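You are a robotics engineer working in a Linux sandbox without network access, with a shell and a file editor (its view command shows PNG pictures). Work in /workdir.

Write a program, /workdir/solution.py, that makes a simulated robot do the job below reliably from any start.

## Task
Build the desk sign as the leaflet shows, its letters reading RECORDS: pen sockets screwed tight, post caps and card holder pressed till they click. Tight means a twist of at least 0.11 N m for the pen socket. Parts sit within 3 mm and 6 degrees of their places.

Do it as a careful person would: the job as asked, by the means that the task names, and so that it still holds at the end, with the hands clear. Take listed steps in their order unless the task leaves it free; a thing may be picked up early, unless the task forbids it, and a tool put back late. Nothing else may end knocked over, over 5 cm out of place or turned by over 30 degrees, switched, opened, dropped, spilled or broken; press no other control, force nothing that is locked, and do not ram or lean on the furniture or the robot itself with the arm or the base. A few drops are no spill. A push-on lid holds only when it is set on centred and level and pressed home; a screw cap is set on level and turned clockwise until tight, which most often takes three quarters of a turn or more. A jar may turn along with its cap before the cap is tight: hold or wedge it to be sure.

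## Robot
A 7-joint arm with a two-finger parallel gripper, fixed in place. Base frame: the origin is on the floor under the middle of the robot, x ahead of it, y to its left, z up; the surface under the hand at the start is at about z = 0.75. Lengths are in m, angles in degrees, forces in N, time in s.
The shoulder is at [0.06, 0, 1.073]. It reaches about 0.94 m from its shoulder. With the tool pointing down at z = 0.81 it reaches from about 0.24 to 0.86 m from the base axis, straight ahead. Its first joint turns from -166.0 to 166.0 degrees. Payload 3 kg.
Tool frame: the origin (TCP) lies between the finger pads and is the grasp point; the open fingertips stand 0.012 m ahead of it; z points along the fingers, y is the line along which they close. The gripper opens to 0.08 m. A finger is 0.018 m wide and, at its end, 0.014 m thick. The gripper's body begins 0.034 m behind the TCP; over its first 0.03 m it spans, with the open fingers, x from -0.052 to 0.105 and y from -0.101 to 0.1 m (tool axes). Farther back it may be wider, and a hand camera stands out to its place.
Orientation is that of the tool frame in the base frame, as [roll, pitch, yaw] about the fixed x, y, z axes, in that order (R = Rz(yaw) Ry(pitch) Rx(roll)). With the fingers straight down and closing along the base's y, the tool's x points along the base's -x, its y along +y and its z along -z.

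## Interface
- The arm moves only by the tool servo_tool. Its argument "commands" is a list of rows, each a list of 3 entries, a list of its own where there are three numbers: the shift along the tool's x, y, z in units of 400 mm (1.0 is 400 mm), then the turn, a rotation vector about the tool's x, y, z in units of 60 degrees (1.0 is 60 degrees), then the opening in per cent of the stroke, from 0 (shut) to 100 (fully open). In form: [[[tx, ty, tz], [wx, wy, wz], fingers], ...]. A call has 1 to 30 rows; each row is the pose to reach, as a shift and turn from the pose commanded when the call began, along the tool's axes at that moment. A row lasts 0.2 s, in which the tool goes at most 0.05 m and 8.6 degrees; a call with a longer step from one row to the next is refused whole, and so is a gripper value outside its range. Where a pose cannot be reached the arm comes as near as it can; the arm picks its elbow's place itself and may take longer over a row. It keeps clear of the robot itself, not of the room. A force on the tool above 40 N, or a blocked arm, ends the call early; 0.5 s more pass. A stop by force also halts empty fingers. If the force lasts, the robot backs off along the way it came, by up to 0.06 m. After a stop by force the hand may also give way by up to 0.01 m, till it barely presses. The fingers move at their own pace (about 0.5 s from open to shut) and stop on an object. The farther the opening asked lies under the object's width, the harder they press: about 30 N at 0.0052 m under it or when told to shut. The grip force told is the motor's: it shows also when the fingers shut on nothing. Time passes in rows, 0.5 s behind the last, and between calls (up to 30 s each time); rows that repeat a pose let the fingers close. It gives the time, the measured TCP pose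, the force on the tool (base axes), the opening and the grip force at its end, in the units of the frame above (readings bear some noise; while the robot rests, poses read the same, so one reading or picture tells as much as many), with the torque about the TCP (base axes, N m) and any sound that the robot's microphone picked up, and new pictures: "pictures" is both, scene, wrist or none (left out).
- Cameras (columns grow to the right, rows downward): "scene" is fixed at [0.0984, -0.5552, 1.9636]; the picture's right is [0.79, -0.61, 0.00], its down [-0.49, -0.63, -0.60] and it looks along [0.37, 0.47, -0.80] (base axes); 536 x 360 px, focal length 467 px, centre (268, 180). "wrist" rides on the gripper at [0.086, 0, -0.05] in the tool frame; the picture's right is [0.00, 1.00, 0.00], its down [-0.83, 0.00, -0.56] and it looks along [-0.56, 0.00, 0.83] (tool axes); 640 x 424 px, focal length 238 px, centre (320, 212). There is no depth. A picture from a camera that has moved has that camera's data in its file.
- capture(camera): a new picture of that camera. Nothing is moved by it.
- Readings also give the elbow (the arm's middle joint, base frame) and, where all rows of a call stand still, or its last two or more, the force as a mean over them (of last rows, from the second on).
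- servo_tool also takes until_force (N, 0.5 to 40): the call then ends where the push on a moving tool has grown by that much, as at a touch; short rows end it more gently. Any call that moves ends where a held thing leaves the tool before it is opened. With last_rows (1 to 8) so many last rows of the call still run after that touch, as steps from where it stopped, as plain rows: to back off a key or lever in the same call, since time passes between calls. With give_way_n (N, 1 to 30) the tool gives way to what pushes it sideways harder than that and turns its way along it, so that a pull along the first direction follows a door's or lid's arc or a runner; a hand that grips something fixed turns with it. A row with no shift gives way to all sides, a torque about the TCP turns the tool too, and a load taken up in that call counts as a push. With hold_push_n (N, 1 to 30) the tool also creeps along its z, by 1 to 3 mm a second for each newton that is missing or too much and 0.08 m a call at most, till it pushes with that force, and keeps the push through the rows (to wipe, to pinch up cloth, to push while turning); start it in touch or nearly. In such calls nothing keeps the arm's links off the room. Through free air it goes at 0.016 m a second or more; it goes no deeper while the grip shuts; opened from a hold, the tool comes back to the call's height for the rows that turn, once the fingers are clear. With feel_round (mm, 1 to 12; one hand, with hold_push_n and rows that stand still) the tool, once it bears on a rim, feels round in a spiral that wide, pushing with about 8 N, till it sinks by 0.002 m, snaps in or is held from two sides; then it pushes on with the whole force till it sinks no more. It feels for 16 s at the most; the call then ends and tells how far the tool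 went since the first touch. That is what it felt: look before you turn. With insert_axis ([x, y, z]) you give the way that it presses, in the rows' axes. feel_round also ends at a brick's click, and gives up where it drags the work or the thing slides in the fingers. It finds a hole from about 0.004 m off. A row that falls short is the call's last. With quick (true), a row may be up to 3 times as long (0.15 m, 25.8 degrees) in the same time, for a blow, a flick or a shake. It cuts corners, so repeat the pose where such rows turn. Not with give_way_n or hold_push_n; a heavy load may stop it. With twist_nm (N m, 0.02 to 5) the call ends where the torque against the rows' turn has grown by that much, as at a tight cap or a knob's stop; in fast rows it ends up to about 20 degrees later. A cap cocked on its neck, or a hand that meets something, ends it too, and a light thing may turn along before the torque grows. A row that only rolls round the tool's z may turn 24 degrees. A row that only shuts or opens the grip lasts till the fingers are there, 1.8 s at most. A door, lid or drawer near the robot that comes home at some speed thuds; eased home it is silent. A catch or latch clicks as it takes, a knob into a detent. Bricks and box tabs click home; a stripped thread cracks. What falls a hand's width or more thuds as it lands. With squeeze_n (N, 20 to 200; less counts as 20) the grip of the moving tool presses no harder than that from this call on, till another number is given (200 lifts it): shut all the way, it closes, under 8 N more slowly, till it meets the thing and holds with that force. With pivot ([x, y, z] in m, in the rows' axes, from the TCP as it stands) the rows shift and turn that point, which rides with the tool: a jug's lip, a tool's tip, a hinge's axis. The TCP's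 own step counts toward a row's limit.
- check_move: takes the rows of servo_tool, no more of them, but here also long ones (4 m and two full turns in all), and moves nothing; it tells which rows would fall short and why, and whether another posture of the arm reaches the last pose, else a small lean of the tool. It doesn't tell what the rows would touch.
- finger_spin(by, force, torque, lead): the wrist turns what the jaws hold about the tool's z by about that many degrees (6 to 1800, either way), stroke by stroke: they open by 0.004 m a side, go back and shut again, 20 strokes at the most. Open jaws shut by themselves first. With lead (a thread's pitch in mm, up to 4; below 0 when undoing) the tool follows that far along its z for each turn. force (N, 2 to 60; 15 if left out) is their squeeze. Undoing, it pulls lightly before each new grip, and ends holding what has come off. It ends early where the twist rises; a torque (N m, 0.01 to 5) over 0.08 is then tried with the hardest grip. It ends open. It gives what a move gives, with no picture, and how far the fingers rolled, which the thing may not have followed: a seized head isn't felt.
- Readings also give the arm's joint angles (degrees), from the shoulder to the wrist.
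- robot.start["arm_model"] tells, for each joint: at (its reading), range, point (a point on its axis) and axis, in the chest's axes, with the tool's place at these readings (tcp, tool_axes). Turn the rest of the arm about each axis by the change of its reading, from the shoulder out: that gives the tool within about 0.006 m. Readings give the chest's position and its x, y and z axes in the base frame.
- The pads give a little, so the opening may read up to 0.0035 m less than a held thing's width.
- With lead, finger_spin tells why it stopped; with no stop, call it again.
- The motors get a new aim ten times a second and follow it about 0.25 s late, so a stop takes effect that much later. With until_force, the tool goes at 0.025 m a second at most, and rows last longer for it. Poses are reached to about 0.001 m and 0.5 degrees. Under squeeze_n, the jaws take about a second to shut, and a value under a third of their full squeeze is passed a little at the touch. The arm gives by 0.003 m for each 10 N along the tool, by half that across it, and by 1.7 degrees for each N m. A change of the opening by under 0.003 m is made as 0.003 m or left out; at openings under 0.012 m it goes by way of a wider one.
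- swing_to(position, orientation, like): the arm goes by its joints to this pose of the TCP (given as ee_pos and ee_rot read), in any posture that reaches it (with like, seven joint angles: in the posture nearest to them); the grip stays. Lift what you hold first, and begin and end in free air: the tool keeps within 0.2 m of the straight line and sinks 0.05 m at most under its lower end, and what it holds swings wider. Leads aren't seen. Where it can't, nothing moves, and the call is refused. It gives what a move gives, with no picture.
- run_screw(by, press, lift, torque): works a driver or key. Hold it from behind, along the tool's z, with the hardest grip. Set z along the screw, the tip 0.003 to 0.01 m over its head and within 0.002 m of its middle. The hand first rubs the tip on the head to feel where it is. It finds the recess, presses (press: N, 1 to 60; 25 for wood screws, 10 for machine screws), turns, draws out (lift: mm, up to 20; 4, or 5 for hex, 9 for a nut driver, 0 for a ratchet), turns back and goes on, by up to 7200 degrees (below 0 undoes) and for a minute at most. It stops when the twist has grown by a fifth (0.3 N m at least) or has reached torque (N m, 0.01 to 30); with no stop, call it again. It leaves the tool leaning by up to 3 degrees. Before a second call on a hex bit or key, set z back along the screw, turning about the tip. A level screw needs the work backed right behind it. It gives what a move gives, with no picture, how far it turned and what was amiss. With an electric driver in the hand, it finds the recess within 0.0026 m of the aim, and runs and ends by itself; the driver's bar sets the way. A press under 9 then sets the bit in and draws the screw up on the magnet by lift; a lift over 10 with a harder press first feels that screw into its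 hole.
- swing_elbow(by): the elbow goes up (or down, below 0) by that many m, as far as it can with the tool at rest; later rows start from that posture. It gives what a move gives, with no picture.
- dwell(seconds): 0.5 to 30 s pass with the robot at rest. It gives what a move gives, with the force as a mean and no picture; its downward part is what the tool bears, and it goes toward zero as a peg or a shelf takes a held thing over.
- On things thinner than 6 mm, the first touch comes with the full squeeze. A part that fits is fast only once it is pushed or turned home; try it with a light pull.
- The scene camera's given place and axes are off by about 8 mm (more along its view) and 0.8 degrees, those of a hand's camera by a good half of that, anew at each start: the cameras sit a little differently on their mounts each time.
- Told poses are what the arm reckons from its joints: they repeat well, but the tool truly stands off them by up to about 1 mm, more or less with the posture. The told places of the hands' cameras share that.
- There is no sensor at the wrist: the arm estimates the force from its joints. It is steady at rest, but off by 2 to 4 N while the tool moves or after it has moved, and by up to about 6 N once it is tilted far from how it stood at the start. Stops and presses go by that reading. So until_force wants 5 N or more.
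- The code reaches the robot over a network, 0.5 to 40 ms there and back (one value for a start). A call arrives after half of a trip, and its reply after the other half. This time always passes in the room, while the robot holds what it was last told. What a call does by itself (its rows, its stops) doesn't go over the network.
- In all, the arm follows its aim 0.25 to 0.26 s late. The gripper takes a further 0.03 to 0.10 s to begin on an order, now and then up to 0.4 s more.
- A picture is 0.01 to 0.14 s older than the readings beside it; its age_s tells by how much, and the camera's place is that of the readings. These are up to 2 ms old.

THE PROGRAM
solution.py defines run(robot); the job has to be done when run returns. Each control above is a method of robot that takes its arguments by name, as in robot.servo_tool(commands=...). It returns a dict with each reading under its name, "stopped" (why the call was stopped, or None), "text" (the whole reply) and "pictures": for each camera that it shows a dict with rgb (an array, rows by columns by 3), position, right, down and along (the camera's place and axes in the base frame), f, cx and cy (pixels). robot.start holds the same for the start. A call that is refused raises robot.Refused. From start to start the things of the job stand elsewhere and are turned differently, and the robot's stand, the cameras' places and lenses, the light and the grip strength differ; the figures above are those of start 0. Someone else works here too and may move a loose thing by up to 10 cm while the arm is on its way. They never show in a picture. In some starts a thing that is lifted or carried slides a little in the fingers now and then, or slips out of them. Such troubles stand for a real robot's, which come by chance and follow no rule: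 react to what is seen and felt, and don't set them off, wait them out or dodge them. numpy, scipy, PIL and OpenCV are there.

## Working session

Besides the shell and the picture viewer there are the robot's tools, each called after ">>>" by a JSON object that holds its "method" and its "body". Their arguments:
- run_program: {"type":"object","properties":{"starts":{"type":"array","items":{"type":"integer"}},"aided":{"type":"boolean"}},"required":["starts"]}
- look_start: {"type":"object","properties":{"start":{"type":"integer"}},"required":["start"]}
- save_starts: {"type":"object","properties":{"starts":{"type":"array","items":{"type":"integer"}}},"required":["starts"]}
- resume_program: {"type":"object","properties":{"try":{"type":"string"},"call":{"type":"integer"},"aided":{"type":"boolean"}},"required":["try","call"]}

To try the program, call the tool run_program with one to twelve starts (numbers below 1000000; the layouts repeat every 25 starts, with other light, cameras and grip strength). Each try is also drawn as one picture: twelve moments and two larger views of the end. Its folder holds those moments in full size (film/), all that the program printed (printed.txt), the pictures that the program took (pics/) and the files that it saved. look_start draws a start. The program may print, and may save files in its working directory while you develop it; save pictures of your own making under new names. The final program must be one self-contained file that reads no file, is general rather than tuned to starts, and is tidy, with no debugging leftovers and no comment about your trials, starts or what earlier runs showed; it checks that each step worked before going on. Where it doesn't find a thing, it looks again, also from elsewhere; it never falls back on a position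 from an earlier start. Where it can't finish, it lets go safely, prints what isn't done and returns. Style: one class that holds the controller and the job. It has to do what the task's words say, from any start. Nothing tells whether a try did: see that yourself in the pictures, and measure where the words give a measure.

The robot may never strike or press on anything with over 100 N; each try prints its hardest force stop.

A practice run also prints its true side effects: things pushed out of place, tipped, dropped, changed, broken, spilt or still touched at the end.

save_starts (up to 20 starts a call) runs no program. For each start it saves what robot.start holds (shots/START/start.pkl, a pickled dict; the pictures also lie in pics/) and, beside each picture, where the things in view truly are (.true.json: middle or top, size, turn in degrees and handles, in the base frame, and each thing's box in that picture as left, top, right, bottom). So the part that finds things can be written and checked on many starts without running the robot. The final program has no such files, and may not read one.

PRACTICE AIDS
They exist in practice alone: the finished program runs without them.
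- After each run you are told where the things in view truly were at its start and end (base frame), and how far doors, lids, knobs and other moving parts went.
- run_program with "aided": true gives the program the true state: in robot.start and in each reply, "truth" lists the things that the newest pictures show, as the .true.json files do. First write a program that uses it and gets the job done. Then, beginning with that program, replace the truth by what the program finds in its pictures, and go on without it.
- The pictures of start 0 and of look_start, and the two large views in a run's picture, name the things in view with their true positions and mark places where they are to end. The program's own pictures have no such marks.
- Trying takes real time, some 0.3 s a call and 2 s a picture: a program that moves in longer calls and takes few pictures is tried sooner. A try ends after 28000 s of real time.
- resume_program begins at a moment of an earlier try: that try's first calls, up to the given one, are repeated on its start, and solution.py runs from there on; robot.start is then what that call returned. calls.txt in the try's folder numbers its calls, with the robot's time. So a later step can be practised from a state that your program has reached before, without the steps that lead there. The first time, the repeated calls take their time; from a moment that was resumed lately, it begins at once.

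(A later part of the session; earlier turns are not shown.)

```bash
cd /workdir && cat src/j_job.py | head -400
```

```text
    # ------------------------------------------------------------ planning

    def cheapest(self, thing, tools, openings, costs, may_clear):
        """The best of some poses for taking a thing: its number, its cost and the things in its way."""
        near = [other for other in self.things if may_clear and other is not thing and other not in self.seated.values()
                and norm(middle(other) - middle(thing)) < 0.3]
        world, bother = self.world(thing, *near), np.array([np.inf] + [other.bother for other in near])[:, None]
        for T in self.failed:
            same_turn = np.einsum('nij,ij->n', tools[:, :3, :3], T[:3, :3]) > 2.9
            costs = costs + 2 * (same_turn & (norm((tools - T)[:, :3, 3]) < 15 * MM))
        best, order = Record(cost=np.inf, number=0), np.argsort(costs)
        for some in np.split(order, range(1000, len(order), 1000)):
            if costs[some[0]] >= best.cost:
                break
            strains = self.strains(tools[some], openings[some], world, [boxes_of(other) for other in near])
            total = costs[some] + np.minimum(strains, bother).sum(0)
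            k = total.argmin()
            if total[k] < best.cost:
                best = Record(cost=total[k], number=some[k], T=inverse(thing.T) @ tools[some[k]],
                              opening=openings[some[k]], rough=False,
                              in_the_way=list(itertools.compress(near, strains[1:, k] > bother[1:, 0])))
        return best

    def plan_pinch(self, plate, freely):
        """The grip to take the flat plate by its edges, such that it can be let go at the plinth's ledge."""
        tools, opening = plate.T @ EDGE_GRIPS, np.full(len(EDGE_GRIPS), PLATE.size[2] + PLAY)
        costs = np.abs(EDGE_GRIPS[:, 0, 3]) / 0.01 + 20 * slant_cost(tools, 45, 0.4)
        costs += self.strain(self.plinth.T @ LEDGE @ EDGE_GRIPS, opening, self.world(plate), 4 * MM, -1 * MM)
        best = self.cheapest(plate, tools, opening, costs, freely)
        best.least = costs.min()
        return best

    def plan(self, thing, seat, freely):
        """The grip to take a thing by, with its next rest unless it can go straight to the seat.

        Freely, the grip may also be askew, or need other parts to be cleared away first.
        """
        if lies_flat(thing.kind, thing.T):
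            return self.plan_pinch(thing, freely)
        kind, options = thing.kind, grips(thing.kind)
        seating = 6 * slant_cost(options.T, seat.most_tilt if seat else 95)
        if seat:
            some, openings = np.isfinite(seating), np.broadcast_to(options.width + PLAY, seating.shape)
            seating[some] += self.strain(self.plinth.T @ seat.T @ options.T[some], openings[some], self.world(thing))
        to_go, then, stops = ways_home(kind, seating.min(0), bool(seat))
        thing.T = squared_up(thing)
        tools = thing.T @ options.T
        stop = max(stops, key=lambda stop: stop.side.T[2, :3] @ thing.T[2, :3])
        same = [side for side in steady_sides(kind)
                if ((side.T @ kind.twins)[:, 2, :3] @ stop.side.T[2, :3]).max() > 0.9]
        again = REGRIP * thing.laid * bool(seat)       # what it costs more to lay it down as it lies now
        costs = slant_cost(tools, 65, 0.4) + to_go + [again * bool(rest and rest.side in same) for rest in then]
        openings = np.tile(options.width + PLAY, len(tools))
        best = self.cheapest(thing, tools.reshape(-1, 4, 4), openings, costs.ravel(), freely)
        best.then = then[best.number % len(then)]
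        if freely and best.cost > stop.cost + ASKEW + 1 and self.sunk(thing) < 5 * MM:
            tools, openings, askew = rough_grips(thing)
            rough = self.cheapest(thing, tools, openings, askew + stop.cost + ASKEW + again, True)
            if rough.cost < best.cost:
                best, rough.then, rough.rough = rough, stop, True
        best.least = costs.min()
        return best

    def slides(self, thing):
        """The ways to slide a part over what it rests on."""
        boxes, world, centre = boxes_of(thing), self.world(thing), middle(thing)
        if self.sunk(thing) > 3 * MM or np.ptp(corners(boxes)[:, 2]) > 60 * MM:
            return
        opening = max(np.sort(thing.kind.size)[1] - 26 * MM, 0) * (thing.kind is not PLATE)

        def room(by):
            return clearance(moved_boxes(pose(by + 3 * MM * UP)[None], boxes), world, 0)[0]

        def strain(tools, by):
            return self.strain(shifted(tools, by + 3 * MM * UP), opening, world, 7 * MM, 2 * MM)

        for poses, risk, ways, rakes in sliding_holds(thing):
            lever = (poses[:, :3, 3] + FINGERTIP * poses[:, :3, 2] - centre) @ (thing.T[:3, 2] * [1, 1, 0])
            first = risk + strain(poses, 0) + (tilt_of(poses) / 45) ** 2 + (lever / 0.015) ** 2
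            for way in ways:
                tools, costs = poses, first
                for by in np.arange(0.02, max(0.11, thing.kind.size[0]), 0.02)[:, None] * way:
                    tools, costs = tools[np.isfinite(costs)], costs[np.isfinite(costs)]
                    if (not len(tools) or room(by) < room(0) - 1.5 * MM
                            or np.ptp(self.level(centre + np.outer([0, 1], by + 0.015 * way))) > 2 * MM):
                        break
                    costs = costs + 0.4 + strain(tools, by) / 3
                    yield Record(cost=SLIDE + costs.min(), things=[thing], by=by, tool=tools[costs.argmin()],
                                 opening=opening, rakes=rakes, in_the_way=[])

    def tray_slide(self, tray, by):
        """The way to draw a tray with the open fingers on its bare top, or to push it back by its front."""
        things, pushed = [tray] + self.load(tray), by @ self.site[:3, 1] > 0
        tools = bearing_on(place(tray.T, grid(80, 20, [TRAY_TOP])), [0])
        if pushed:
            tools = np.array([tray.T @ hand((x, -0.138, FINGERTIP + 4 * MM), yaw, tilt)
                              for x in (0, -0.03, 0.03) for yaw in (90, -90) for tilt in (0, -15, 15)])
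        costs = SLIDE + norm(by) / 0.1 + norm((tools - tray.T)[:, :2, 3]) / 0.1
        for shift, world in ((0 * by, self.world()), (by, self.world(*things))):
            costs += self.strain(shifted(tools, shift + 8 * MM * UP), WIDE, world, 7 * MM, 4 * MM)
        swept = moved_boxes(np.array([pose(share * by) for share in (0.5, 1)]), boxes_of(tray)[:1])
        in_the_way = [other for other in self.things + [self.plinth]
                      if other not in things and clearance(swept, boxes_of(other), 5 * MM).min() < 5 * MM]
        return Record(cost=costs.min() + sum(other.bother for other in in_the_way), things=things,
                      by=by, tool=tools[costs.argmin()], opening=WIDE, rakes=pushed, in_the_way=in_the_way)

    def next_move(self, thing, seat, freely, trays=(), far_sighted=False):
        """The best way to get at a thing: a grip, or a slide of it or of one of the trays to make room.

        Far-sighted, a slide of the thing may also just make room for another.
        """
        best = self.plan(thing, seat, freely)
        least = best.least
        if best.cost < least + SLIDE + 0.5:
            return best
        moves = list(self.slides(thing))
        moves += [self.tray_slide(tray, -by * self.site[:3, 1]) for tray in trays for by in (0.12, 0.17)
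                  if tray not in self.drawn and norm(middle(tray) - middle(thing)) < 0.3]
        for move in sorted(moves, key=lambda move: move.cost):
            if move.cost + least < best.cost:
                poses = [other.T for other in move.things]
                shift_all(move.things, move.by)
                last = move.things[0] is thing and not far_sighted
                move.cost += (self.plan(thing, seat, False) if last else self.next_move(thing, seat, True)).cost
                for other, T in zip(move.things, poses):
                    other.T = T
                best = min(best, move, key=lambda move: move.cost)
        return best

    # ------------------------------------------------------------ taking and putting down

    def set_fingers(self, opening, **options):
        self.opening = min(opening, WIDE)
        self.send([self.tool] * 2, **options)

    def aim(self, thing, grip):
        """The hand's pose for a grip, its fingers level where they nearly are."""
        T = thing.T @ grip.T
        return spun(T, T[:3, 3], unit(np.cross(T[:3, 1], UP)), np.degrees(T[2, 1])) if abs(T[2, 1]) < 0.05 else T

    def take(self, thing, grip, label=None, squeeze=None):
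        kind, world = thing.kind, self.world(thing)
        tool = self.aim(thing, grip)
        spare = clearance(moved_boxes(tool[None], finger_boxes(grip.opening)), world[1:], 6 * MM)[0]
        self.opening = min(grip.opening + 2 * max(spare - 2 * MM, 0), WIDE)
        away = way_out(tool)
        above = corners(boxes_of(thing))[:, 2].max() - tool[2, 3] + 28 * MM
        self.travel(shifted(tool, above * away))
        self.make_sure_of(thing, self.snap())
        if label and turn_right_way(thing, label)[1]:
            raise Trouble(f'the {kind.name} is the other way round')
        tool = self.aim(thing, grip)
        if (np.isinf(tightness(tool[None], grip.opening, world, least=-1.5 * MM)[0])
                or postures(self.arm, [tool])[1] < 1):
            raise Trouble(f'the {kind.name} has moved')
        self.settle(shifted(tool, (above - 10 * MM) * away), 1 * MM, 1)
        if all(self.creep(tool, force, 4 * MM) and norm((tool - self.tool)[:3, 3]) > 3 * MM for force in (9, 6)):
            self.rise(above)
            self.forget(thing)
            raise Trouble(f'the fingers met something at the {kind.name}')
        self.refit(thing, self.snap(), 4)
        self.settle(self.aim(thing, grip), 1.2 * MM, 1)
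        self.set_fingers(0, squeeze_n=squeeze or kind.squeeze)
        thing.width = min(face.width for face in kind.faces) if grip.rough else grip.opening - PLAY
        if not thing.width - 4.5 * MM < self.gap < grip.opening - PLAY + 2 * MM:
            self.forget(thing)
            raise Trouble(f'the fingers did not close on the {kind.name}')
        thing.in_hand = thing.gripped = self.between_fingers(inverse(self.tool) @ thing.T, kind)
        self.held, thing.felt = thing, False
        self.lift()

    def lift(self):
        """Lifts the held thing out of what it stands in; a pen is righted first, or it would jam."""
        thing, low = self.held, self.tool
        if leans_in_hole(thing.kind, thing.T):
            self.settle(shifted(leaning(thing.kind, thing.T), 2 * MM * UP) @ inverse(thing.in_hand), 1 * MM, 1)
        self.rise(self.sunk(thing) + 12 * MM, 8 * MM)
        if self.reply['ft_force'][2] < -7:
            self.creep(shifted(self.tool, (low - self.tool)[2, 3] * UP), 15, 3 * MM)
            self.let_go()
            raise Trouble(f'the {thing.kind.name} is stuck')
        self.sidestep()

    def sidestep(self):
        """Takes the hand and what it holds out from under anything that overhangs them."""
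        steps = grid(9, 9)
        columns = np.array([shifted(self.tool, step + lift * UP) for step in steps for lift in np.arange(0, 0.1, 0.01)])
        gaps = clearance(moved_boxes(columns, self.movers()), self.world(), 6 * MM).reshape(len(steps), -1)
        here = gaps[len(steps) // 2]
        if here.min() < min(here[0] - 0.5 * MM, 4 * MM):
            self.settle(shifted(self.tool, steps[(gaps.min(1) - 0.01 * norm(steps)).argmax()]), 1 * MM, 1)

    def between_fingers(self, seen, kind):
        """A part's pose in the hand once the pads have squared and centred it."""
        faces = [face for face in kind.faces if abs(face.width - 1.5 * MM - self.gap) < 3.5 * MM]
        if not faces:
            return seen
        frames = seen @ np.vstack([kind.twins @ face.frame for face in faces])
        frame = frames[np.abs(frames[:, 1, 1]).argmax()]
        T = nudged(seen, np.r_[0, 0, 0, np.cross(frame[:3, 1], [0, np.sign(frame[1, 1]), 0])], place(seen, kind.centre))
        return shifted(T, [0, -place(T, kind.centre)[1], 0])

    def sunk(self, thing):
        """How far a thing has to rise to be out of what it stands in."""
        boxes, world = boxes_of(thing), self.world(thing, *[top for top in self.fixtures if top.kind is LEAFLET])
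        lifts = np.arange(0, 0.07, 0.002)
        gaps = clearance(moved_boxes(np.array([pose(lift * UP) for lift in lifts]), boxes), world, MM)
        return lifts[np.argmax(gaps > 0)]

    def check_hold(self, view):
        """Fits the held thing's pose in the hand to a picture; it may have turned or slid, but hardly upward."""
        thing, axes = self.held, self.tool[:3, :3]
        kind, blockers, gripped = thing.kind, self.blockers(thing), self.tool @ thing.gripped

        def risen(T):
            return max(((T - gripped) @ inverse(thing.gripped))[2, 3] - 2 * MM, 0) / 0.03
        doubt = (3, 0.3, 0.5) if thing.felt else (1, 0.3, 1.5)
        T, match = sighted(kind, thing.T, view, blockers, doubt, (0.5, 1.5, 0.5), axes)
        found = [(match - risen(T), match, T)]
        across = unit(np.cross(middle(thing) - view.T[:3, 3], axes[:, 1]))
        shifts = np.vstack([np.outer(np.arange(-8, 8.1, 0.6), way) for way in (across, UP)]) * MM
        starts = [(thing.T, 30), (gripped, 3)] + [(shifted(thing.T, -sag * MM * UP), 9) for sag in (12, 24, 36)]
        for start, swing in starts if found[0][0] < 0.8 else ():
            turns = [spun(start, self.tool[:3, 3], axes[:, 1], angle) for angle in range(-swing, swing + 1, 3)]
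            start = best_start(kind, turns, [view], blockers, shifts, 120, kind.wobble > 1)[0]
            other, match = sighted(kind, start, view, blockers, (3, 0.3, 4), (0.5, 10, 0.5), axes)
            moved = norm(turn_between(T, other)) / 200 + norm((other - T)[:3] @ [*kind.centre, 1]) / 0.2
            found.append((match - risen(other) - moved - 0.06 - 0.1 * thing.felt, match, other))
        _, thing.score, thing.T = max(found, key=lambda fitted: fitted[0])
        thing.in_hand, thing.felt = inverse(self.tool) @ thing.T, False
        read(thing, view, blockers)

    def square_up(self):
        """Stands the held plate on the free desk, which levels it, and grips it anew as high as at first."""
        thing, world = self.held, self.world()
        thing.in_hand = thing.gripped
        stands = np.array([pose(spot) @ turn('z', heading(thing.T[:3, 0])) for spot in self.free_spots()[:40]])
        tools = stands @ inverse(thing.in_hand)
        cost = self.strain(tools, WIDE / 2, world) + np.arange(len(tools)) / 10
        cost[clearance(moved_boxes(stands, thing.kind.boxes), world[1:], 20 * MM) < 20 * MM] = np.inf
        if np.isinf(cost.min()):
            raise Trouble(f'there is no room to stand the {thing.kind.name}')
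        tool = tools[cost.argmin()]
        self.rise(0.04)
        self.travel(shifted(tool, 0.09 * UP))
        self.creep(shifted(tool, 30 * MM * UP), 15, 4 * MM)
        self.creep(shifted(tool, -6 * MM * UP), 15, 1.5 * MM)
        self.ease_off()
        self.set_fingers(self.gap + 8 * MM)
        self.creep(tool, 9, 3 * MM)
        self.set_fingers(0)
        self.feel_slide(self.site[2, 3])
        self.rise(0.02)
        self.check_hold(self.snap())
        thing.gripped = thing.in_hand

    def lean_in_gap(self, plate, grip):
        """Takes the flat plate by its edges, and leaves it leaning against the plinth."""
        if turn_right_way(plate)[0] < 0.3:
            self.forget(plate)
            raise Trouble(f'the {PLATE.name} cannot be read')
        self.take(plate, grip, squeeze=20)
        self.carry(shifted(self.plinth.T @ LEDGE, 14 * MM * UP), 14 * MM)
        self.creep(shifted(self.tool, -17 * MM * UP), 6, 1 * MM)
        self.let_go()
        view, along = self.snap(), np.outer(np.arange(-6, 7) * MM, self.plinth.T[:3, 1])
        plate.T = best_start(PLATE, self.plinth.T @ IN_GAP, [view], self.blockers(plate), along, 200)[0]
        self.make_sure_of(plate, view)

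    def tip_up(self, plate, path):
        """Tips the leaning plate up with one finger, and takes it by its faces."""
        beside, self.opening = shifted(path[0], 4 * MM * unit(plate.T[:3, 2] * [1, 1, 0])), TIP_OPENING
        self.travel(shifted(beside, 25 * MM * UP), 1 * MM)
        self.creep(beside, 7, 3 * MM)
        if not self.send(path, until_force=15):
            self.set_fingers(0, squeeze_n=PLATE.squeeze)
        if not 1.5 * MM < self.gap < 7 * MM:
            self.forget(plate)
            raise Trouble(f'the {PLATE.name} did not tip up')
        plate.width, plate.in_hand, plate.gripped = 5 * MM, inverse(plate_grip(56.5)), inverse(plate_grip(34))
        self.held = plate
        self.square_up()

    def stand_up(self, plate, seat):
        """Brings a plate that has fallen over one step nearer to being upright in the hand."""
        is_read = turn_right_way(plate)[0] > 0.3
        plate.T = max(plate.T @ PLATE.twins, key=lambda T: T[2, 1])
        path = tipping(plate.T, self.level(place(plate.T, PLATE.size * UP)) + 1.5 * MM)
        if is_read and plate.T[2, 2] > 0.42 and np.isfinite(self.strain(path, TIP_OPENING, self.world(plate))).all():
            self.tip_up(plate, path)
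            return
        if plate.T[2, 1] > 0.9:
            flat = turn('z', heading(plate.T[:3, 0])) @ tipped(90)
            plate.T = set_down(PLATE, flat, np.r_[middle(plate)[:2], self.level(middle(plate))])
        room = moved_boxes(self.plinth.T[None], GAP_ROOM)
        in_the_way = [other for other in self.things if other not in (plate, *self.seated.values())
                      and clearance(room, boxes_of(other), MM)[0] < 0]
        if in_the_way:
            self.clear_away(in_the_way[0])
        else:
            self.handle(plate, seat)

    def feel_slide(self, height):
        """Takes it that the held thing has slid in the fingers, as it bears with its pose at this height."""
        thing = self.held
        thing.T = self.tool @ thing.in_hand
        thing.T = shifted(thing.T, (height - thing.T[2, 3]) * UP)
        thing.in_hand, thing.felt = inverse(self.tool) @ thing.T, True

    def carry(self, goal, room):
        """Takes the held thing to a pose with some room under it, the last of the way down by feel."""
        tool = goal @ inverse(self.held.in_hand)
        if not same_pose(tool, self.tool, 10, 8):
            self.travel(shifted(tool, SAG * UP), 6 * MM)
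        if self.creep(tool, 9, 4 * MM):
            self.feel_slide(goal[2, 3] - room)
            self.rise(room, 8 * MM)
        else:
            self.settle(tool, 1 * MM)

    def let_go(self):
        self.ease_off()
        thing, self.held = self.held, None
        thing.T = self.tool @ thing.in_hand
        unsettle(thing)
        self.set_fingers(self.gap + PLAY + 1.5 * MM)
        self.rise(max(corners(boxes_of(thing))[:, 2].max() - self.tool[2, 3], 0) + 30 * MM, 10 * MM)

    def slide(self, move):
        """Draws a part or a tray along with the fingertips."""
        thing, tool, self.opening = move.things[0], move.tool, move.opening
        is_tray, before = thing in self.trays, middle(thing)
        self.travel(shifted(tool, 25 * MM * UP), 1 * MM)
        if not is_tray:
            self.make_sure_of(thing, self.snap())
            tool = shifted(tool, middle(thing) - before)
        self.settle(shifted(tool, 15 * MM * UP), 1 * MM, 1)
        if move.rakes:
            self.creep(tool, 9, 3 * MM)
            end = shifted(self.tool, move.by + 4 * MM * unit(move.by))
            for _ in range(12 if is_tray else 1):       # a tray may catch on the desk, and come free again
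                left = norm((end - self.tool)[:3, 3])
                caught = self.creep(end, 12, (1.5 if is_tray else 3) * MM)
                if not caught or norm((end - self.tool)[:3, 3]) > left - 1 * MM:
                    break
            shift_all(move.things, move.by)
        elif self.creep(shifted(tool, -6 * MM * UP), 5, 1 * MM):
            push = dict(hold_push_n=22 if is_tray else 7, insert_axis=(-self.tool[2, :3]).tolist())
            self.send([self.tool] * 6, **push)
            self.send(waypoints(self.tool, shifted(self.tool, move.by), stride=6 * MM), **push)
            shift_all(move.things, move.by)
        self.rise(0.05)
        if is_tray:
            self.drawn.setdefault(thing, before)
            self.follow_up(thing, [self.look_near(thing.T, (0, 0, 0), (0, -40, 260))])
        else:
            unsettle(thing)
            self.make_sure_of(thing, self.snap(), 20)

    def free_spots(self, clearing=False):
        """Points of the desk: first those with room that are well in front, handy and in nothing's way."""
        x, y = np.mgrid[-400:401:40, -260:141:40].reshape(2, -1) * MM
        spots = place(self.site, np.c_[x, y, 0 * x])
        room = np.minimum(point_gaps(spots, self.world()[1:]).min(1), 0.09)
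        cramped = np.maximum(0.56 - norm(spots[:, :2]), 0) + 0.15 * (y > -0.16)
        if clearing:
            cramped += 0.25 * (np.abs(x) > BETWEEN_TRAYS) + (norm(spots[:, None] - self.cleared) < 0.12).any(1)
        return spots[np.argsort(cramped - room + 0.02 * norm(spots - self.tool[:3, 3]) + (room < 0.05))]

    def resting_place(self, rest, clearing):
        """Where on the free desk to let the held thing go, turned for the next grip, and how it then rests."""
        thing, world, opening = self.held, self.world(), self.gap + PLAY
        _, side, flat = lay_down(thing, rest.side)
        best = (np.inf, None)
        for rank, spot in enumerate(self.free_spots(clearing)[:120:2]):
            stands = pose(spot) @ spins(15)
            tools = stands @ side @ inverse(thing.in_hand)
            cost = self.strain(tools, opening, world, 4 * MM, -2 * MM) / 2 + rank / 4
            cost += np.array([norm(turn_between(self.tool, T)) for T in tools]) / 180
            cost += np.minimum(self.strain(stands @ rest.side.T @ rest.grip, opening, world), 2 if clearing else 20)
            cost[clearance(moved_boxes(stands @ flat, thing.kind.boxes), world[1:], 15 * MM) < 15 * MM] = np.inf
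            best = min(best, (cost.min(), stands[cost.argmin()]), key=lambda pair: pair[0])
            if best[0] < rank / 4 + 1:
                break
        if best[1] is None:
            raise Trouble(f'the {thing.kind.name} cannot be put down so')
        return best[1] @ side, best[1] @ flat

    def put_aside(self, rest, clearing=False):
        """Puts the held thing down on the free desk."""
        thing = self.held
        for _ in range(3):
            goal, flat = self.resting_place(rest, clearing)
            self.carry(shifted(goal, 14 * MM * UP), 14 * MM)
            self.check_hold(self.snap())
            if norm(turn_between(thing.T, goal)) < 6:
                break
        self.creep(shifted(goal, 6 * MM * UP) @ inverse(thing.in_hand), 9, 4 * MM)
        self.creep(shifted(goal, -12 * MM * UP) @ inverse(thing.in_hand), 6, 0.7 * MM)
```

```bash
cd /workdir && sed -n 401,760p src/j_job.py
```

```text
        flat = shifted(flat, (middle(thing) - place(flat, thing.kind.centre)) * [1, 1, 0])
        self.let_go()
        thing.T, thing.laid = flat, thing.laid + 1
        self.make_sure_of(thing, self.snap())

    # ------------------------------------------------------------ seating

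    def seat_seen(self, seat, view):
        """The seat's pose as a picture from close by shows it."""
        T, hosts = self.plinth.T @ seat.T, [self.seated[host] for host in seat.hosts]
        if hosts:
            for host in hosts:
                self.refit(host, view, 4)
            off = [(host.T - self.plinth.T @ place_of.T)[:3, 3] for host, place_of in zip(hosts, seat.hosts)]
            return shifted(T, np.clip(np.mean(off, 0), -MM, MM) * [1, 1, 0])
        near = norm(PLINTH.edges[:, :3] - seat.T[:3, 3]) < 0.06
        rims = make_shape([PLINTH.edges[near]], [PLINTH.boxes])
        blockers = boxes_of(*self.things)
        blockers[:, 3, :3] += 1.5 * MM
        return fit(rims, self.plinth.T, [view], blockers, (1, 1, 0.01, 0.01, 0.01, 0.01), (3, 2, 2))[0] @ seat.T

    def bring_over(self, seat):
        """Holds the thing just over its seat; gives the thing's pose when it is in."""
        thing, checked, squared = self.held, False, False
        tools = self.plinth.T @ seat.T @ thing.kind.twins @ inverse(thing.in_hand)
        cost = self.strain(tools, self.gap + PLAY, self.world(), 4 * MM, -1 * MM)
        cost += np.array([norm(turn_between(self.tool, T)) for T in tools]) / 240
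        cost += norm(((tools @ CAMERA) - self.plinth.T)[:, :2, 3]) / 0.1
        cost[1:] += 4 * (thing.kind in (PLATE, PACK))       # these keep their fronts to the front
        if not np.isfinite(cost.min()):
            raise Trouble(f'the {thing.kind.name} cannot be seated as it is held')
        twin = thing.kind.twins[cost.argmin()]
        goal = self.plinth.T @ seat.T @ twin
        over = (seat.depth + 14 * MM) * UP
        for _ in range(5):
            self.carry(shifted(goal, over), 14 * MM)
            view = self.snap()
            self.check_hold(view)
            in_doubt = thing.score < 0.5 or not same_pose(thing.in_hand, thing.gripped, 2, 1.3)
            if thing.kind is PLATE and in_doubt and not squared:
                self.square_up()
                squared = True
                continue
            if self.follow_up(self.plinth, [view], False) < 0.3 and not checked:
                self.check_plinth()
                goal, checked = self.plinth.T @ seat.T @ twin, True
                continue
            goal = self.seat_seen(seat, view) @ twin
            if same_pose(shifted(goal, over), thing.T, 3, 3):
                return goal
        raise Trouble(f'the {thing.kind.name} does not come over its seat')

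    def insert(self, seat, proud=0.0):
        """Sets the held thing into its seat, but for so many mm; gives the hand's pose when it is home."""
        thing, bottom = self.held, np.inf
        beyond = (20 if thing.kind.wobble > 1 else 6) * MM      # it is hard to see where along a pen the hand is
        for feel in (2.5, 4, 5):
            goal = self.bring_over(seat)
            tool, sank = goal @ inverse(thing.in_hand), False
            self.settle(shifted(tool, (seat.depth + 4 * MM) * UP), 0.4 * MM, 2)
            self.creep(shifted(tool, -beyond * UP))
            if (self.tool - tool)[2, 3] > (proud + 1.5) * MM:
                sank = self.send([self.tool] * 3, hold_push_n=10, feel_round=feel,
                                 insert_axis=(-self.tool[2, :3]).tolist())
                self.creep(shifted(self.tool, ((tool - self.tool)[2, 3] - 2 * MM) * UP))
            short = (self.tool - tool)[2, 3]
            if 1.5 * MM - beyond < short < (proud + 2) * MM:
                return tool
            if sank and abs(self.tool[2, 3] - bottom) < 1 * MM and seat.how == 'insert' and thing.kind is not PLATE:
                self.feel_slide(goal[2, 3])
                return self.tool
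            bottom = self.tool[2, 3] if sank else np.inf
            if short > seat.depth + 1.5 * MM and thing.kind is not PLATE:
                self.feel_slide(goal[2, 3] + seat.depth)
            self.rise(max(goal[2, 3] + seat.depth - thing.T[2, 3], 0) + 14 * MM, 8 * MM)
            if thing.kind is PLATE:
                self.square_up()
        raise Trouble(f'the {thing.kind.name} does not go in')

    def press(self, seat):
        """Sets the held thing on its seat and presses it till it clicks."""
        thing, self.clicked = self.held, False
        self.insert(seat, 3)
        self.send([self.tool] * 12, hold_push_n=30)
        if not self.clicked:
            self.let_go()
            top, yaw = place(self.plinth.T @ seat.T, thing.kind.size * UP), yaw_and_lean(self.tool)[0]
            self.set_fingers(0)
            self.travel(hand(top + (FINGERTIP + 10 * MM) * UP, yaw), 1 * MM)
            self.creep(shifted(self.tool, -14 * MM * UP))
            self.send([self.tool] * 12, hold_push_n=30)
            if not self.clicked:
                self.creep(shifted(self.tool, -4 * MM * UP), 12, 0.5 * MM)
            self.rise(0.04)
        if not self.clicked:
            raise Trouble(f'the {thing.kind.name} did not click')
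        self.fastened.add(seat)

    def screw(self, seat):
        """Sets the held thing on its stud and turns it till it is tight."""
        thing, tool = self.held, self.insert(seat, 4.5)
        self.settle(shifted(tool, (self.tool - tool)[2, 3] * UP), 0.7 * MM, 1)
        self.send([self.tool] * 5, hold_push_n=3)
        self.held, thing.T, rolled = None, self.plinth.T @ seat.T, 0
        for _ in range(3):
            self.note(self.robot.finger_spin(by=1080, force=15, torque=0.16, lead=1.25))
            rolled += self.reply.get('fingers rolled', 0)
            if self.reply['stopped']:
                break
        self.opening = self.gap
        self.rise(0.05, 10 * MM)
        self.check_plinth()
        if rolled < 1000 or rolled > 3000:
            self.forget(thing)
            raise Trouble(f'the {thing.kind.name} did not take the thread')
        self.fastened.add(seat)

    def misfit(self, thing, seat):
        """How far a part is from its seat, as a share of what the leaflet allows."""
        goal = self.plinth.T @ seat.T
        angle = min(norm(turn_between(thing.T, T)) for T in goal @ thing.kind.twins)
        if thing.kind.round:
            angle = np.degrees(np.arccos(min(thing.T[2, 2], 1)))
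        return max(norm(middle(thing) - place(goal, thing.kind.centre)) / (3 * MM), angle / 6)

    def is_home(self, thing, seat):
        """Whether a part stands well enough in its seat; the more often a pen was set, the more it may lean."""
        allowed = 0.6 + 0.05 * self.tried[seat] if thing.kind.wobble > 1 else 0.7
        return seat.how == 'insert' and self.misfit(thing, seat) < allowed

    def see_lean(self, pen, seat):
        """Finds from two sides how a pen leans against the rim of its socket."""
        kind, goal, blockers = pen.kind, self.plinth.T @ seat.T, self.blockers(pen)
        views = [self.snap(), self.look_near(goal, (0, 0, 80), (0, -100, 190))]
        T = best_start(kind, leanings(kind, goal), views, blockers, grid(1.5, 1.5), 120)[0]
        T = fit(kind, T, views, blockers, (1, 1, 0.3, 3, 3, 1))[0]
        pen.T = shifted(T, (goal - T)[:3] @ [*kind.pivot, 1] + 0.8 * MM * unit(T[:3, 2] * [1, 1, 0]))

    def sits(self, thing, seat, view):
        """Whether a picture shows the part in its seat."""
        self.follow_up(self.plinth, [view], False)
        thing.T = self.plinth.T @ seat.T
        seen = self.refit(thing, view, 6) and self.misfit(thing, seat) < 2
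        if not (seen and thing.kind.wobble > 1):
            thing.T = self.plinth.T @ seat.T
        return seen

    def seat_held(self, seat):
        """Brings the held thing home, lets it go and sees that it sits."""
        thing = self.held
        self.tried[seat] += 1
        getattr(self, seat.how)(seat)
        self.seated[seat] = thing
        if self.held:
            self.let_go()
        if seat in self.fastened:
            thing.T = self.plinth.T @ seat.T
        elif not (self.sits(thing, seat, self.snap())
                  or any(self.sits(thing, seat, view) for view in self.look_round(middle(thing), 80, 240, 3))):
            self.forget(thing)
            raise Trouble(f'the {thing.kind.name} does not seem to sit')
        elif thing.kind.wobble > 1:
            self.see_lean(thing, seat)
            if not self.is_home(thing, seat):
                del self.seated[seat]
        elif thing.kind is POST and turn_right_way(thing)[1]:
            del self.seated[seat]
            raise Trouble(f'the {POST.name} stands the wrong way round')

    def handle(self, thing, seat, clearing=False):
        """Brings a thing one step nearer to its seat or, with no seat, onto the free desk."""
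        kind, move = thing.kind, self.next_move(thing, seat, bool(seat), self.trays * bool(seat))
        for slack in (0, 1.5 * MM, 3 * MM) if seat else ():
            if not np.isfinite(move.cost):
                self.slack = slack
                move = self.next_move(thing, seat, True, self.trays, True)
        if not np.isfinite(move.cost):
            thing.bother = np.inf
            if seat:
                self.forget(thing)
            raise Trouble(f'there is no room to take the {kind.name}')
        if move.in_the_way:
            self.clear_away(move.in_the_way[0])
        elif hasattr(move, 'by'):
            self.slide(move)
        elif lies_flat(kind, thing.T):
            self.lean_in_gap(thing, move)
        else:
            self.failed.append(thing.T @ move.T)
            self.take(thing, move, seat.label if seat and len(kind.ways) > 1 and (kind.tells or kind.prints) else None)
            self.failed.pop()
            if move.then:
                self.put_aside(move.then, clearing)
            else:
                self.seat_held(seat)

    def clear_away(self, thing):
        """Moves a part that is in the way to where none has been in the way yet."""
        self.cleared = np.vstack([self.cleared, middle(thing)])
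        self.handle(thing, None, True)

    def work_on(self, seat):
        self.slack = 0.0
        if self.held and self.held.kind is seat.kind:
            self.seat_held(seat)
            return
        thing = self.choose(seat)
        if self.is_home(thing, seat):
            self.seated[seat] = thing
        elif lies_flat(thing.kind, thing.T):
            self.stand_up(thing, seat)
        else:
            self.handle(thing, seat)

    def loose(self, kind):
        return [thing for thing in self.things if thing.kind is kind and thing not in self.seated.values()]

    def choose(self, seat):
        """A loose part for the seat, known well enough to be taken."""
        kind = seat.kind
        if kind is LETTER or not self.loose(kind) or self.last in self.lost[-1:]:
            self.seek(kind)
        loose = self.loose(kind)
        if not loose:
            raise Trouble(f'no {kind.name} is to be seen')
        if kind is LETTER:
            self.last = self.choose_letter(loose, seat)
            return self.last
        if self.last not in loose:
            self.last = min(loose, key=lambda thing: self.plan(thing, seat, False).cost if len(loose) > 1 else 0)
            if kind.hides_itself:
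                self.look_again(self.last)
        thing = self.last
        if len(kind.ways) > 1 and (kind.tells or kind.prints):
            self.inspect(thing, lambda: turn_right_way(thing)[0] > 0.3)
            turn_right_way(thing)
        return thing

    def choose_letter(self, loose, seat):
        """The block that reads as the seat's letter, with all the open seats in mind."""
        seats = [seat] + [other for other in SEATS if other.kind is LETTER and other not in (seat, *self.seated)]
        for _ in range(len(loose)):
            worth = np.array([[thing.evidence[:, LETTER.labels.index(other.label)].max() for other in seats]
                              for thing in loose])
            worth[:, 0] = np.where(worth[:, 0] > 1, 1.05, 1) * worth[:, 0]
            rows, columns = linear_sum_assignment(-worth)
            thing = loose[rows[columns.argmin()]]
            if self.last in loose and LETTER.labels[self.last.evidence.max(0).argmax()] == seat.label:
                thing = self.last

            def sure():
                best = thing.evidence.max(0)
                return (turn_right_way(thing, seat.label)[0] > 0.6
                        and best[LETTER.labels.index(seat.label)] > max(np.sort(best)[-2] + 0.6, 1.0))
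            self.inspect(thing, sure)
            if sure():
                return thing
            if thing.evidence.max() < 1:
                if any(alike(thing, other) for other in self.lost):
                    self.handle(thing, None)
                else:
                    self.forget(thing)
                break
        raise Trouble(f'no letter reads {seat.label}')

    def recover(self):
        """Gets the hand clear after some trouble, and empty if what it holds can be put down."""
        thing = self.held
        if not thing:
            self.set_fingers(self.gap + 6 * MM)
            self.rise(np.clip(DESK + 0.13 - self.tool[2, 3], 0, 0.04))
            return
        self.rise(self.sunk(thing) + 10 * MM, 8 * MM)
        if thing.kind is PLATE:     # it is hard to take up again once it lies flat
            return
        stops = ways_home(thing.kind, np.zeros(len(grips(thing.kind).cost)), False)[2]
        self.put_aside(min(stops, key=lambda rest: lay_down(thing, rest.side)[0]))

    def attempt(self, step, *details):
        """Does a step, and recovers if it goes wrong."""
        for action in (lambda: step(*details), self.recover):
            try:
                return action()
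            except (Trouble, self.robot.Refused) as trouble:
                print(trouble)

    def look_over(self):
        """Looks the sign over from the front; what isn't seen to be right in its seat is no longer taken for home."""
        views = self.tour([((0.6 * x, 0), (x, -130)) for x in (120, 0, -120)], 250)
        self.follow_up(self.plinth, views)
        self.review(views)
        views += self.tour([((x, -68), (x, -190)) for x in (-80, 0, 80)], 160)
        for seat, thing in self.seated.items():
            if seat.kind is LETTER and not reads_as(seat.label, thing.T, views, self.blockers(thing)):
                print(f'the letter {seat.label} does not read right')
                self.forget(thing)

    def open_seats(self, seats):
        return [seat for seat in seats if seat not in self.seated]

    def build(self, seats):
        """Works through these seats till each part is seen to be home; tells False if a seat has had its tries."""
        tries = Counter()
        for _ in range(3):
            while self.open_seats(seats):
                seat = self.open_seats(seats)[0]
                if tries[seat] == MOST_TRIES:
                    return False
                tries[seat] += 1
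                self.attempt(self.work_on, seat)
            self.attempt(self.look_over)
            if not self.open_seats(seats):
                break
        return True

    def push_back(self, tray):
        """Slides a tray back to where it stood."""
        by = self.drawn[tray] - middle(tray)
        if norm(by) > 15 * MM:
            move = self.tray_slide(tray, by * min(0.175 / norm(by), 1))
            if not np.isfinite(move.cost) or move.in_the_way:
                raise Trouble('a tray cannot be pushed back')
            self.slide(move)

    def leave(self):
        """Sets down what the hand still holds, and takes the hand clear of the desk."""
        if self.held:
            self.travel(shifted(self.tool, self.free_spots()[0] + 0.15 * UP - self.tool[:3, 3]))
            self.creep(shifted(self.tool, -0.16 * UP), stride=4 * MM)
            self.let_go()
        self.travel(self.site @ hand((0, -0.2, 0.25), 90))

    def run(self):
        try:
            self.find_plinth()
            self.survey()
        except (Trouble, self.robot.Refused) as trouble:
            print(trouble)
        else:
            if self.build(SEATS[:-2]):      # once the pens stand, the hand no longer gets at all the letters
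                self.build(SEATS)
            for tray in 2 * list(self.drawn) * (not self.held):
                self.attempt(self.push_back, tray)
            self.attempt(self.leave)
        undone = [f'{seat.kind.name} {seat.label}'.strip() for seat in self.open_seats(SEATS)]
        print('not done: ' + ', '.join(undone) if undone else 'the sign is built')


def run(robot):
    SignBuilder(robot).run()
```

```bash
cd /workdir && tail -n 5 /tmp/s1.txt; tail -n 5 /tmp/s2.txt; cat src/i_look.py
```

```text
0 29 takes 4 slides, 873 s moving, cpu 48: the sign is built
5 29 takes 3 slides, 834 s moving, cpu 33: the sign is built
12 27 takes 2 slides, 766 s moving, cpu 34: the sign is built
24 28 takes 2 slides, 817 s moving, cpu 49: the sign is built

    def find_plinth(self):
        """Finds the plinth, and with it the camera's true place on the hand."""
        picture = self.robot.start['pictures']['scene']
        for eye in ((0, -100, 270), (0, -160, 330), (0, -60, 240)):
            self.site = site = plinth_site(picture)
            self.fixtures = [make_thing(LEAFLET, site @ at(-10, 120))]
            front = heading(site[:3, 1])
            views = [self.look_near(site, (0, 0, 20), eye, yaw=front, tilt=0)]
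            turns = [site @ turn('z', angle) for angle in range(-10, 11)]
            T = best_start(PLINTH, turns, views, NO_BOXES, grid(70, 2), 200)[0]
            T, match = fit(PLINTH, T, views, NO_BOXES, FREE[:3] + FLAT[3:])
            self.site = shifted(T, (DESK - T[2, 3]) * UP)
            if match > 0.5:
                break
            picture = self.robot.capture(camera='scene')['pictures']['scene']
        else:
            raise Trouble('the plinth is not to be seen')
        self.fixtures = [make_thing(LEAFLET, self.site @ at(-10, 140))]
        for eye, yaw, tilt in (((0, -150, 170), 0, 15), ((-90, -50, 200), -70, 0), ((0, -30, 230), 0, -30),
                               ((90, -50, 200), 70, 0), ((20, 20, 220), 150, -15)):
            views.append(self.look_near(self.site, (0, -25, 20), eye, yaw=front + yaw, tilt=tilt))
        self.site, self.mount = fit_mount(PLINTH, self.site, views)
        self.plinth = make_thing(PLINTH, self.site)
        self.fixtures.append(self.plinth)

    def tour(self, stops, height):
        """Pictures of the desk from the stops that the hand can get to."""
        views = []
        for point, eye in stops:
            try:
                views.append(self.look_near(self.site, (*point, 0), (*eye, height)))
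            except Trouble:
                continue
        return views

    def survey(self):
        """Finds the trays, the leaflet and the parts."""
        views, found = self.tour(TOUR, 270), []
        for kind, T in ((LETTER_TRAY, at(-325, 15)), (FITTINGS_TRAY, at(325, 15)), (LEAFLET, at(-10, 152))):
            turns = [self.site @ T @ turn('z', angle) for angle in np.arange(-15, 15.1, 1.5)]
            T = best_start(kind, turns, views, NO_BOXES, grid(36, 3), 60)[0]
            found.append(make_thing(kind, *fit(kind, T, views, NO_BOXES, FLAT, (5, 4, 3, 2, 2))))
        self.trays, self.fixtures = found[:2], found + [self.plinth]
        self.balance(views)
        self.search(views, PARTS)

    def balance(self, views):
        """Takes the camera's colour cast and brightness from the trays and the desk."""
        def colour(points):
            seen = [sample(view.rgb, project(view, points)[None])[0][in_sight(view, points, NO_BOXES)]
                    for view in views]
            return np.median(np.vstack(seen), 0)
        self.gains[:] = WOOD / colour(np.vstack([place(tray.T, grid(100, 20, (TRAY_TOP,))) for tray in self.trays]))
        desk = place(self.site @ at(0, -210), grid(80, 10) * [5, 1, 1])
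        self.gains *= min(DESK_SHADE / (self.gains * colour(desk)).mean(), 1)

    def missing(self, kind):
        return kind.count - sum(thing.kind is kind for thing in self.things)

    def adopt(self, guesses, least, views):
        """Takes the best guesses for true, as far as such parts are missing; what was wrong before counts less."""
        guesses = list(guesses)
        for thing in guesses:
            thing.worth = thing.score - 0.1 * sum(alike(thing, other) for other in self.lost)
        for thing in sorted(guesses, key=lambda guess: -guess.worth):
            hosts = [self.seated.get(host) for seat in self.tried if seat.kind is thing.kind for host in seat.hosts]
            if (min(thing.score, thing.worth + 0.1) > least and self.missing(thing.kind)
                    and not any(overlap(thing, other) for other in self.things if other not in hosts)):
                blockers = self.blockers()
                self.things.append(thing)
                for view in views:
                    read(thing, view, blockers)

    def level(self, points, grow=0.0):
        """The height of the desk, tray or plinth at the points."""
        z = np.full(points.shape[:-1], self.site[2, 3])
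        for top in self.fixtures:
            if top.kind is not LEAFLET:
                half = top.kind.boxes[0, 3, :3]
                over = (np.abs(place(inverse(top.T), points)[..., :2]) < half[:2] + grow).all(-1)
                z = np.where(over, np.maximum(z, top.T[2, 3] + 2 * half[2]), z)
        return z

    def levels(self, point):
        """The heights on which a part near the point may rest."""
        return sorted({float(self.level(point, grow)) for grow in (-0.015, 0, 0.015)})

    def at_rest(self, thing):
        """Whether a thing could lie so: not sunk into what bears it, and not in the air."""
        boxes = boxes_of(thing)[None]
        solid = [moved_boxes(top.T, LEAFLET.core) for top in self.fixtures if top.kind is LEAFLET]
        return (middle(thing)[2] > self.level(middle(thing)) + 1 * MM
                and clearance(boxes, self.world(), 5 * MM)[0] < 5 * MM
                and clearance(boxes, np.vstack([moved_boxes(self.site, SURROUNDINGS[1:]), *solid]), 0)[0] > -8 * MM)

    def search(self, views, kinds):
        """Finds the parts of these kinds that are missing and that the views show."""
        blockers = self.blockers()
        berths = [(kind, self.trays[tray].T @ T) for tray, kind, T in BERTHS]
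        berths += [(seat.kind, self.plinth.T @ seat.T) for seat in self.tried if seat not in self.seated]
        self.adopt([refined(kind, T, best_views(views, kind, T, blockers, 5), blockers)
                    for kind, T in berths if kind in kinds and self.missing(kind)], 0.3, views)
        x, y = np.meshgrid(np.arange(-600, 560, 4), np.arange(-400, 360, 4))
        points = place(self.site, np.dstack([x, y, 0 * x]) * MM)
        points[..., 2] = self.level(points)
        blockers, guesses = self.blockers(), []
        for kind in filter(self.missing, kinds):
            if kind.size.max() > 80 * MM:
                guesses += [guess_askew(kind, T, views, blockers) for other, T in berths if other is kind]
            by_height = [colour_spots(kind, points, height * MM, views, blockers) for height in kind.probes]
            spots = itertools.chain(*zip(*by_height))
            for count, spot in enumerate(itertools.islice(spots, 20), 1):
                guesses += filter(self.at_rest, guess_at(kind, spot, self.levels(spot), views, blockers))
                good = {tuple(np.round(middle(g) / 0.02)) for g in guesses if g.kind is kind and g.score > 0.55}
                if count >= self.missing(kind) + 3 and len(good) >= self.missing(kind):
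                    break
        self.adopt(guesses, 0.45, views)
        for kind in filter(self.missing, kinds):
            free = [g for g in guesses if g.kind is kind and not any(overlap(g, o) for o in self.things)]
            for guess in sorted(free, key=lambda g: -g.score)[:2]:
                leaners = guess_leaning(kind, middle(guess), views, self.blockers())
                self.adopt(filter(self.at_rest, leaners), 0.45, views)

    def look_round(self, point, radius, height, count):
        """Pictures of a point from several sides."""
        x, y, _ = place(inverse(self.site), point) / MM
        turns = np.radians(-90 + 360 * np.arange(count) / count)
        return self.tour([((x, y), (x + radius * np.cos(a), y + radius * np.sin(a))) for a in turns], height)

    def seek(self, kind):
        """Looks for missing parts: where one was last, then all over the desk, each time from other places."""
        places = [middle(thing) for thing in self.lost if thing.kind is kind]
        for wide in (False, True) if places else (True,):
            if self.missing(kind):
                stops = TOUR[::-1] + self.chance.uniform(-50, 50, (len(TOUR), 1, 2))
                views = self.tour(stops, 230) if wide else self.look_round(places[-1], 80, 220, 3)
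                for top in (self.plinth, *self.trays):
                    self.follow_up(top, views)
                self.review(views)
                self.search(views, PARTS)

    def forget(self, thing):
        self.things.remove(thing)
        self.lost.append(thing)
        self.seated = {seat: other for seat, other in self.seated.items() if other is not thing}

    def review(self, views):
        """Forgets the things that the views should show well and don't."""
        fast = [self.seated.get(seat) for seat in self.fastened]
        for thing in [thing for thing in self.things if thing is not self.held and thing not in fast]:
            kind, blockers = thing.kind, self.blockers(thing)
            some = [view for view in best_views(views, kind, thing.T, blockers, 3)
                    if norm(view.T[:3, 3] - middle(thing)) < 0.35
                    and edges_in_view(kind, thing.T, view, blockers).share > 0.6]
            if len(some) > 1 and fit(kind, thing.T, some, blockers, (1, 1, 1, 2, 2, 2), (3, 2, 2))[1] < 0.25:
                self.forget(thing)

    def load(self, top):
        """The parts that stand on the plinth or on a tray."""
        return [thing for thing in self.things if thing is not self.held
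                and (np.abs(place(inverse(top.T), middle(thing))[:2]) < top.kind.boxes[0, 3, :2]).all()]

    def follow_up(self, top, views, far=True):
        """Fits the plinth or a tray to new pictures, and moves all that stands on it along."""
        load = self.load(top)
        fixed = {thing: seat.T for seat, thing in self.seated.items()} if top is self.plinth else {
            thing: inverse(top.T) @ thing.T for thing in load}
        edges = np.vstack([top.kind.edges[:0]] + [moved_edges(T, thing.kind.edges) for thing, T in fixed.items()])
        boxes = [moved_boxes(T, thing.kind.boxes) for thing, T in fixed.items()]
        shape = make_shape([top.kind.edges, edges[edges[:, 2] > 2 * top.kind.boxes[0, 3, 2]]],
                           [block(1, 1, 0, 1), top.kind.boxes[1:], *boxes], True)
        blockers = self.blockers(top, *fixed)
        shown = sorted(((edges_in_view(shape, top.T, view, blockers).X, view) for view in views),
                       key=lambda pair: -len(pair[0]))
        views = [view for points, view in shown[:6] if len(points) > (150 if far else 40)]
        if not views:
            return 0.0
        T, match = fit(shape, top.T, views, blockers, FLAT, (5, 4, 3, 2, 2))
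        for enough, shifts, angles in ((0.8, grid(9, 1), np.arange(-3, 4)),
                                       (0.4 * far, grid(105, 3), np.arange(-15, 16, 1.5))):
            if match < enough:
                turns = [spun(top.T, shown[0][0].mean(0), UP, angle) for angle in angles]
                start = best_start(shape, turns, views[:2], blockers, shifts, 150)[0]
                other, better = fit(shape, start, views, blockers, FLAT, (5, 4, 3, 2, 2))
                if better > 1.1 * match:
                    T, match = other, better
        if match > 0.3:
            for thing in load:
                thing.T = T @ inverse(top.T) @ thing.T
            top.T = T
        return match

    def check_plinth(self):
        """Looks at the whole plinth, which may have moved."""
        front = heading(self.plinth.T[:3, 1])
        views = [self.look_near(self.plinth.T, (0, -20, 20), (0, -110, 250), yaw=front, tilt=0)]
        if self.follow_up(self.plinth, views) < 0.35:
            raise Trouble('the plinth is not where it was')

    def refit(self, thing, view, reach=12):
        """Fits a thing that is at rest to one more picture; tells whether it may be there."""
        kind, blockers = thing.kind, self.blockers(thing)
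        turning = (kind.wobble, kind.wobble, 5) if leans_in_hole(kind, thing.T) else (0.01, 0.01, 5)
        if edges_in_view(kind, thing.T, view, blockers).share < 0.25:
            return True
        T, thing.score = sighted(kind, thing.T, view, blockers, (1.5, 1.5, 0.6), turning)
        if thing.score < 0.8:
            shows_turn = abs(thing.T[2, 2]) < 0.97 or not kind.round
            angles = np.linspace(-reach, reach, 7) * 0.04 / norm(kind.size) if shows_turn else [0]
            turns, shifts = [spun(thing.T, middle(thing), UP, angle) for angle in angles], grid(reach, 0.75)
            if leans_in_hole(kind, thing.T):
                turns, shifts = leanings(kind, thing.T, 1.3 * reach), grid(1.5, 1.5)
            start = best_start(kind, turns, [view], blockers, shifts, 120)[0]
            other, match = sighted(kind, start, view, blockers, (3, 3, 0.6), turning)
            if match > 1.2 * thing.score + 0.05:
                T, thing.score = other, match
        if thing.score > 0.33:
            thing.T = shifted(T, (thing.T[2, 3] - T[2, 3]) * UP)
            read(thing, view, blockers)
        return thing.score > 0.33

    def make_sure_of(self, thing, view, reach=12):
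        if not self.refit(thing, view, reach):
            self.forget(thing)
            raise Trouble(f'the {thing.kind.name} is not where it was')

    def look_again(self, thing):
        """Finds out from close by which way up a part lies."""
        kind, views, blockers = thing.kind, self.look_round(middle(thing), 70, 160, 3), self.blockers(thing)
        guesses = [refined(kind, thing.T, views, blockers)]
        guesses += filter(self.at_rest, guess_at(kind, middle(thing), self.levels(middle(thing)), views, blockers))
        thing.T = max(guesses, key=lambda guess: guess.score).T

    def inspect(self, thing, sure):
        """Looks at a thing's telling faces, one after the other, till sure() holds."""
        normals = [thing.T[:3, 2], -thing.T[:3, 2]] + [thing.T[:3, 1], -thing.T[:3, 1]] * bool(thing.kind.prints)
        sights = [unit(normal + 0.9 * UP) for normal in normals if normal[2] > -0.5]
        for sight in sorted(sights, key=lambda sight: norm(middle(thing) + 0.15 * sight - self.tool[:3, 3])):
            if sure():
                break
            try:
                view = self.look_at(middle(thing), middle(thing) + 0.15 * sight)
            except Trouble:
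                continue
            self.make_sure_of(thing, view)
```

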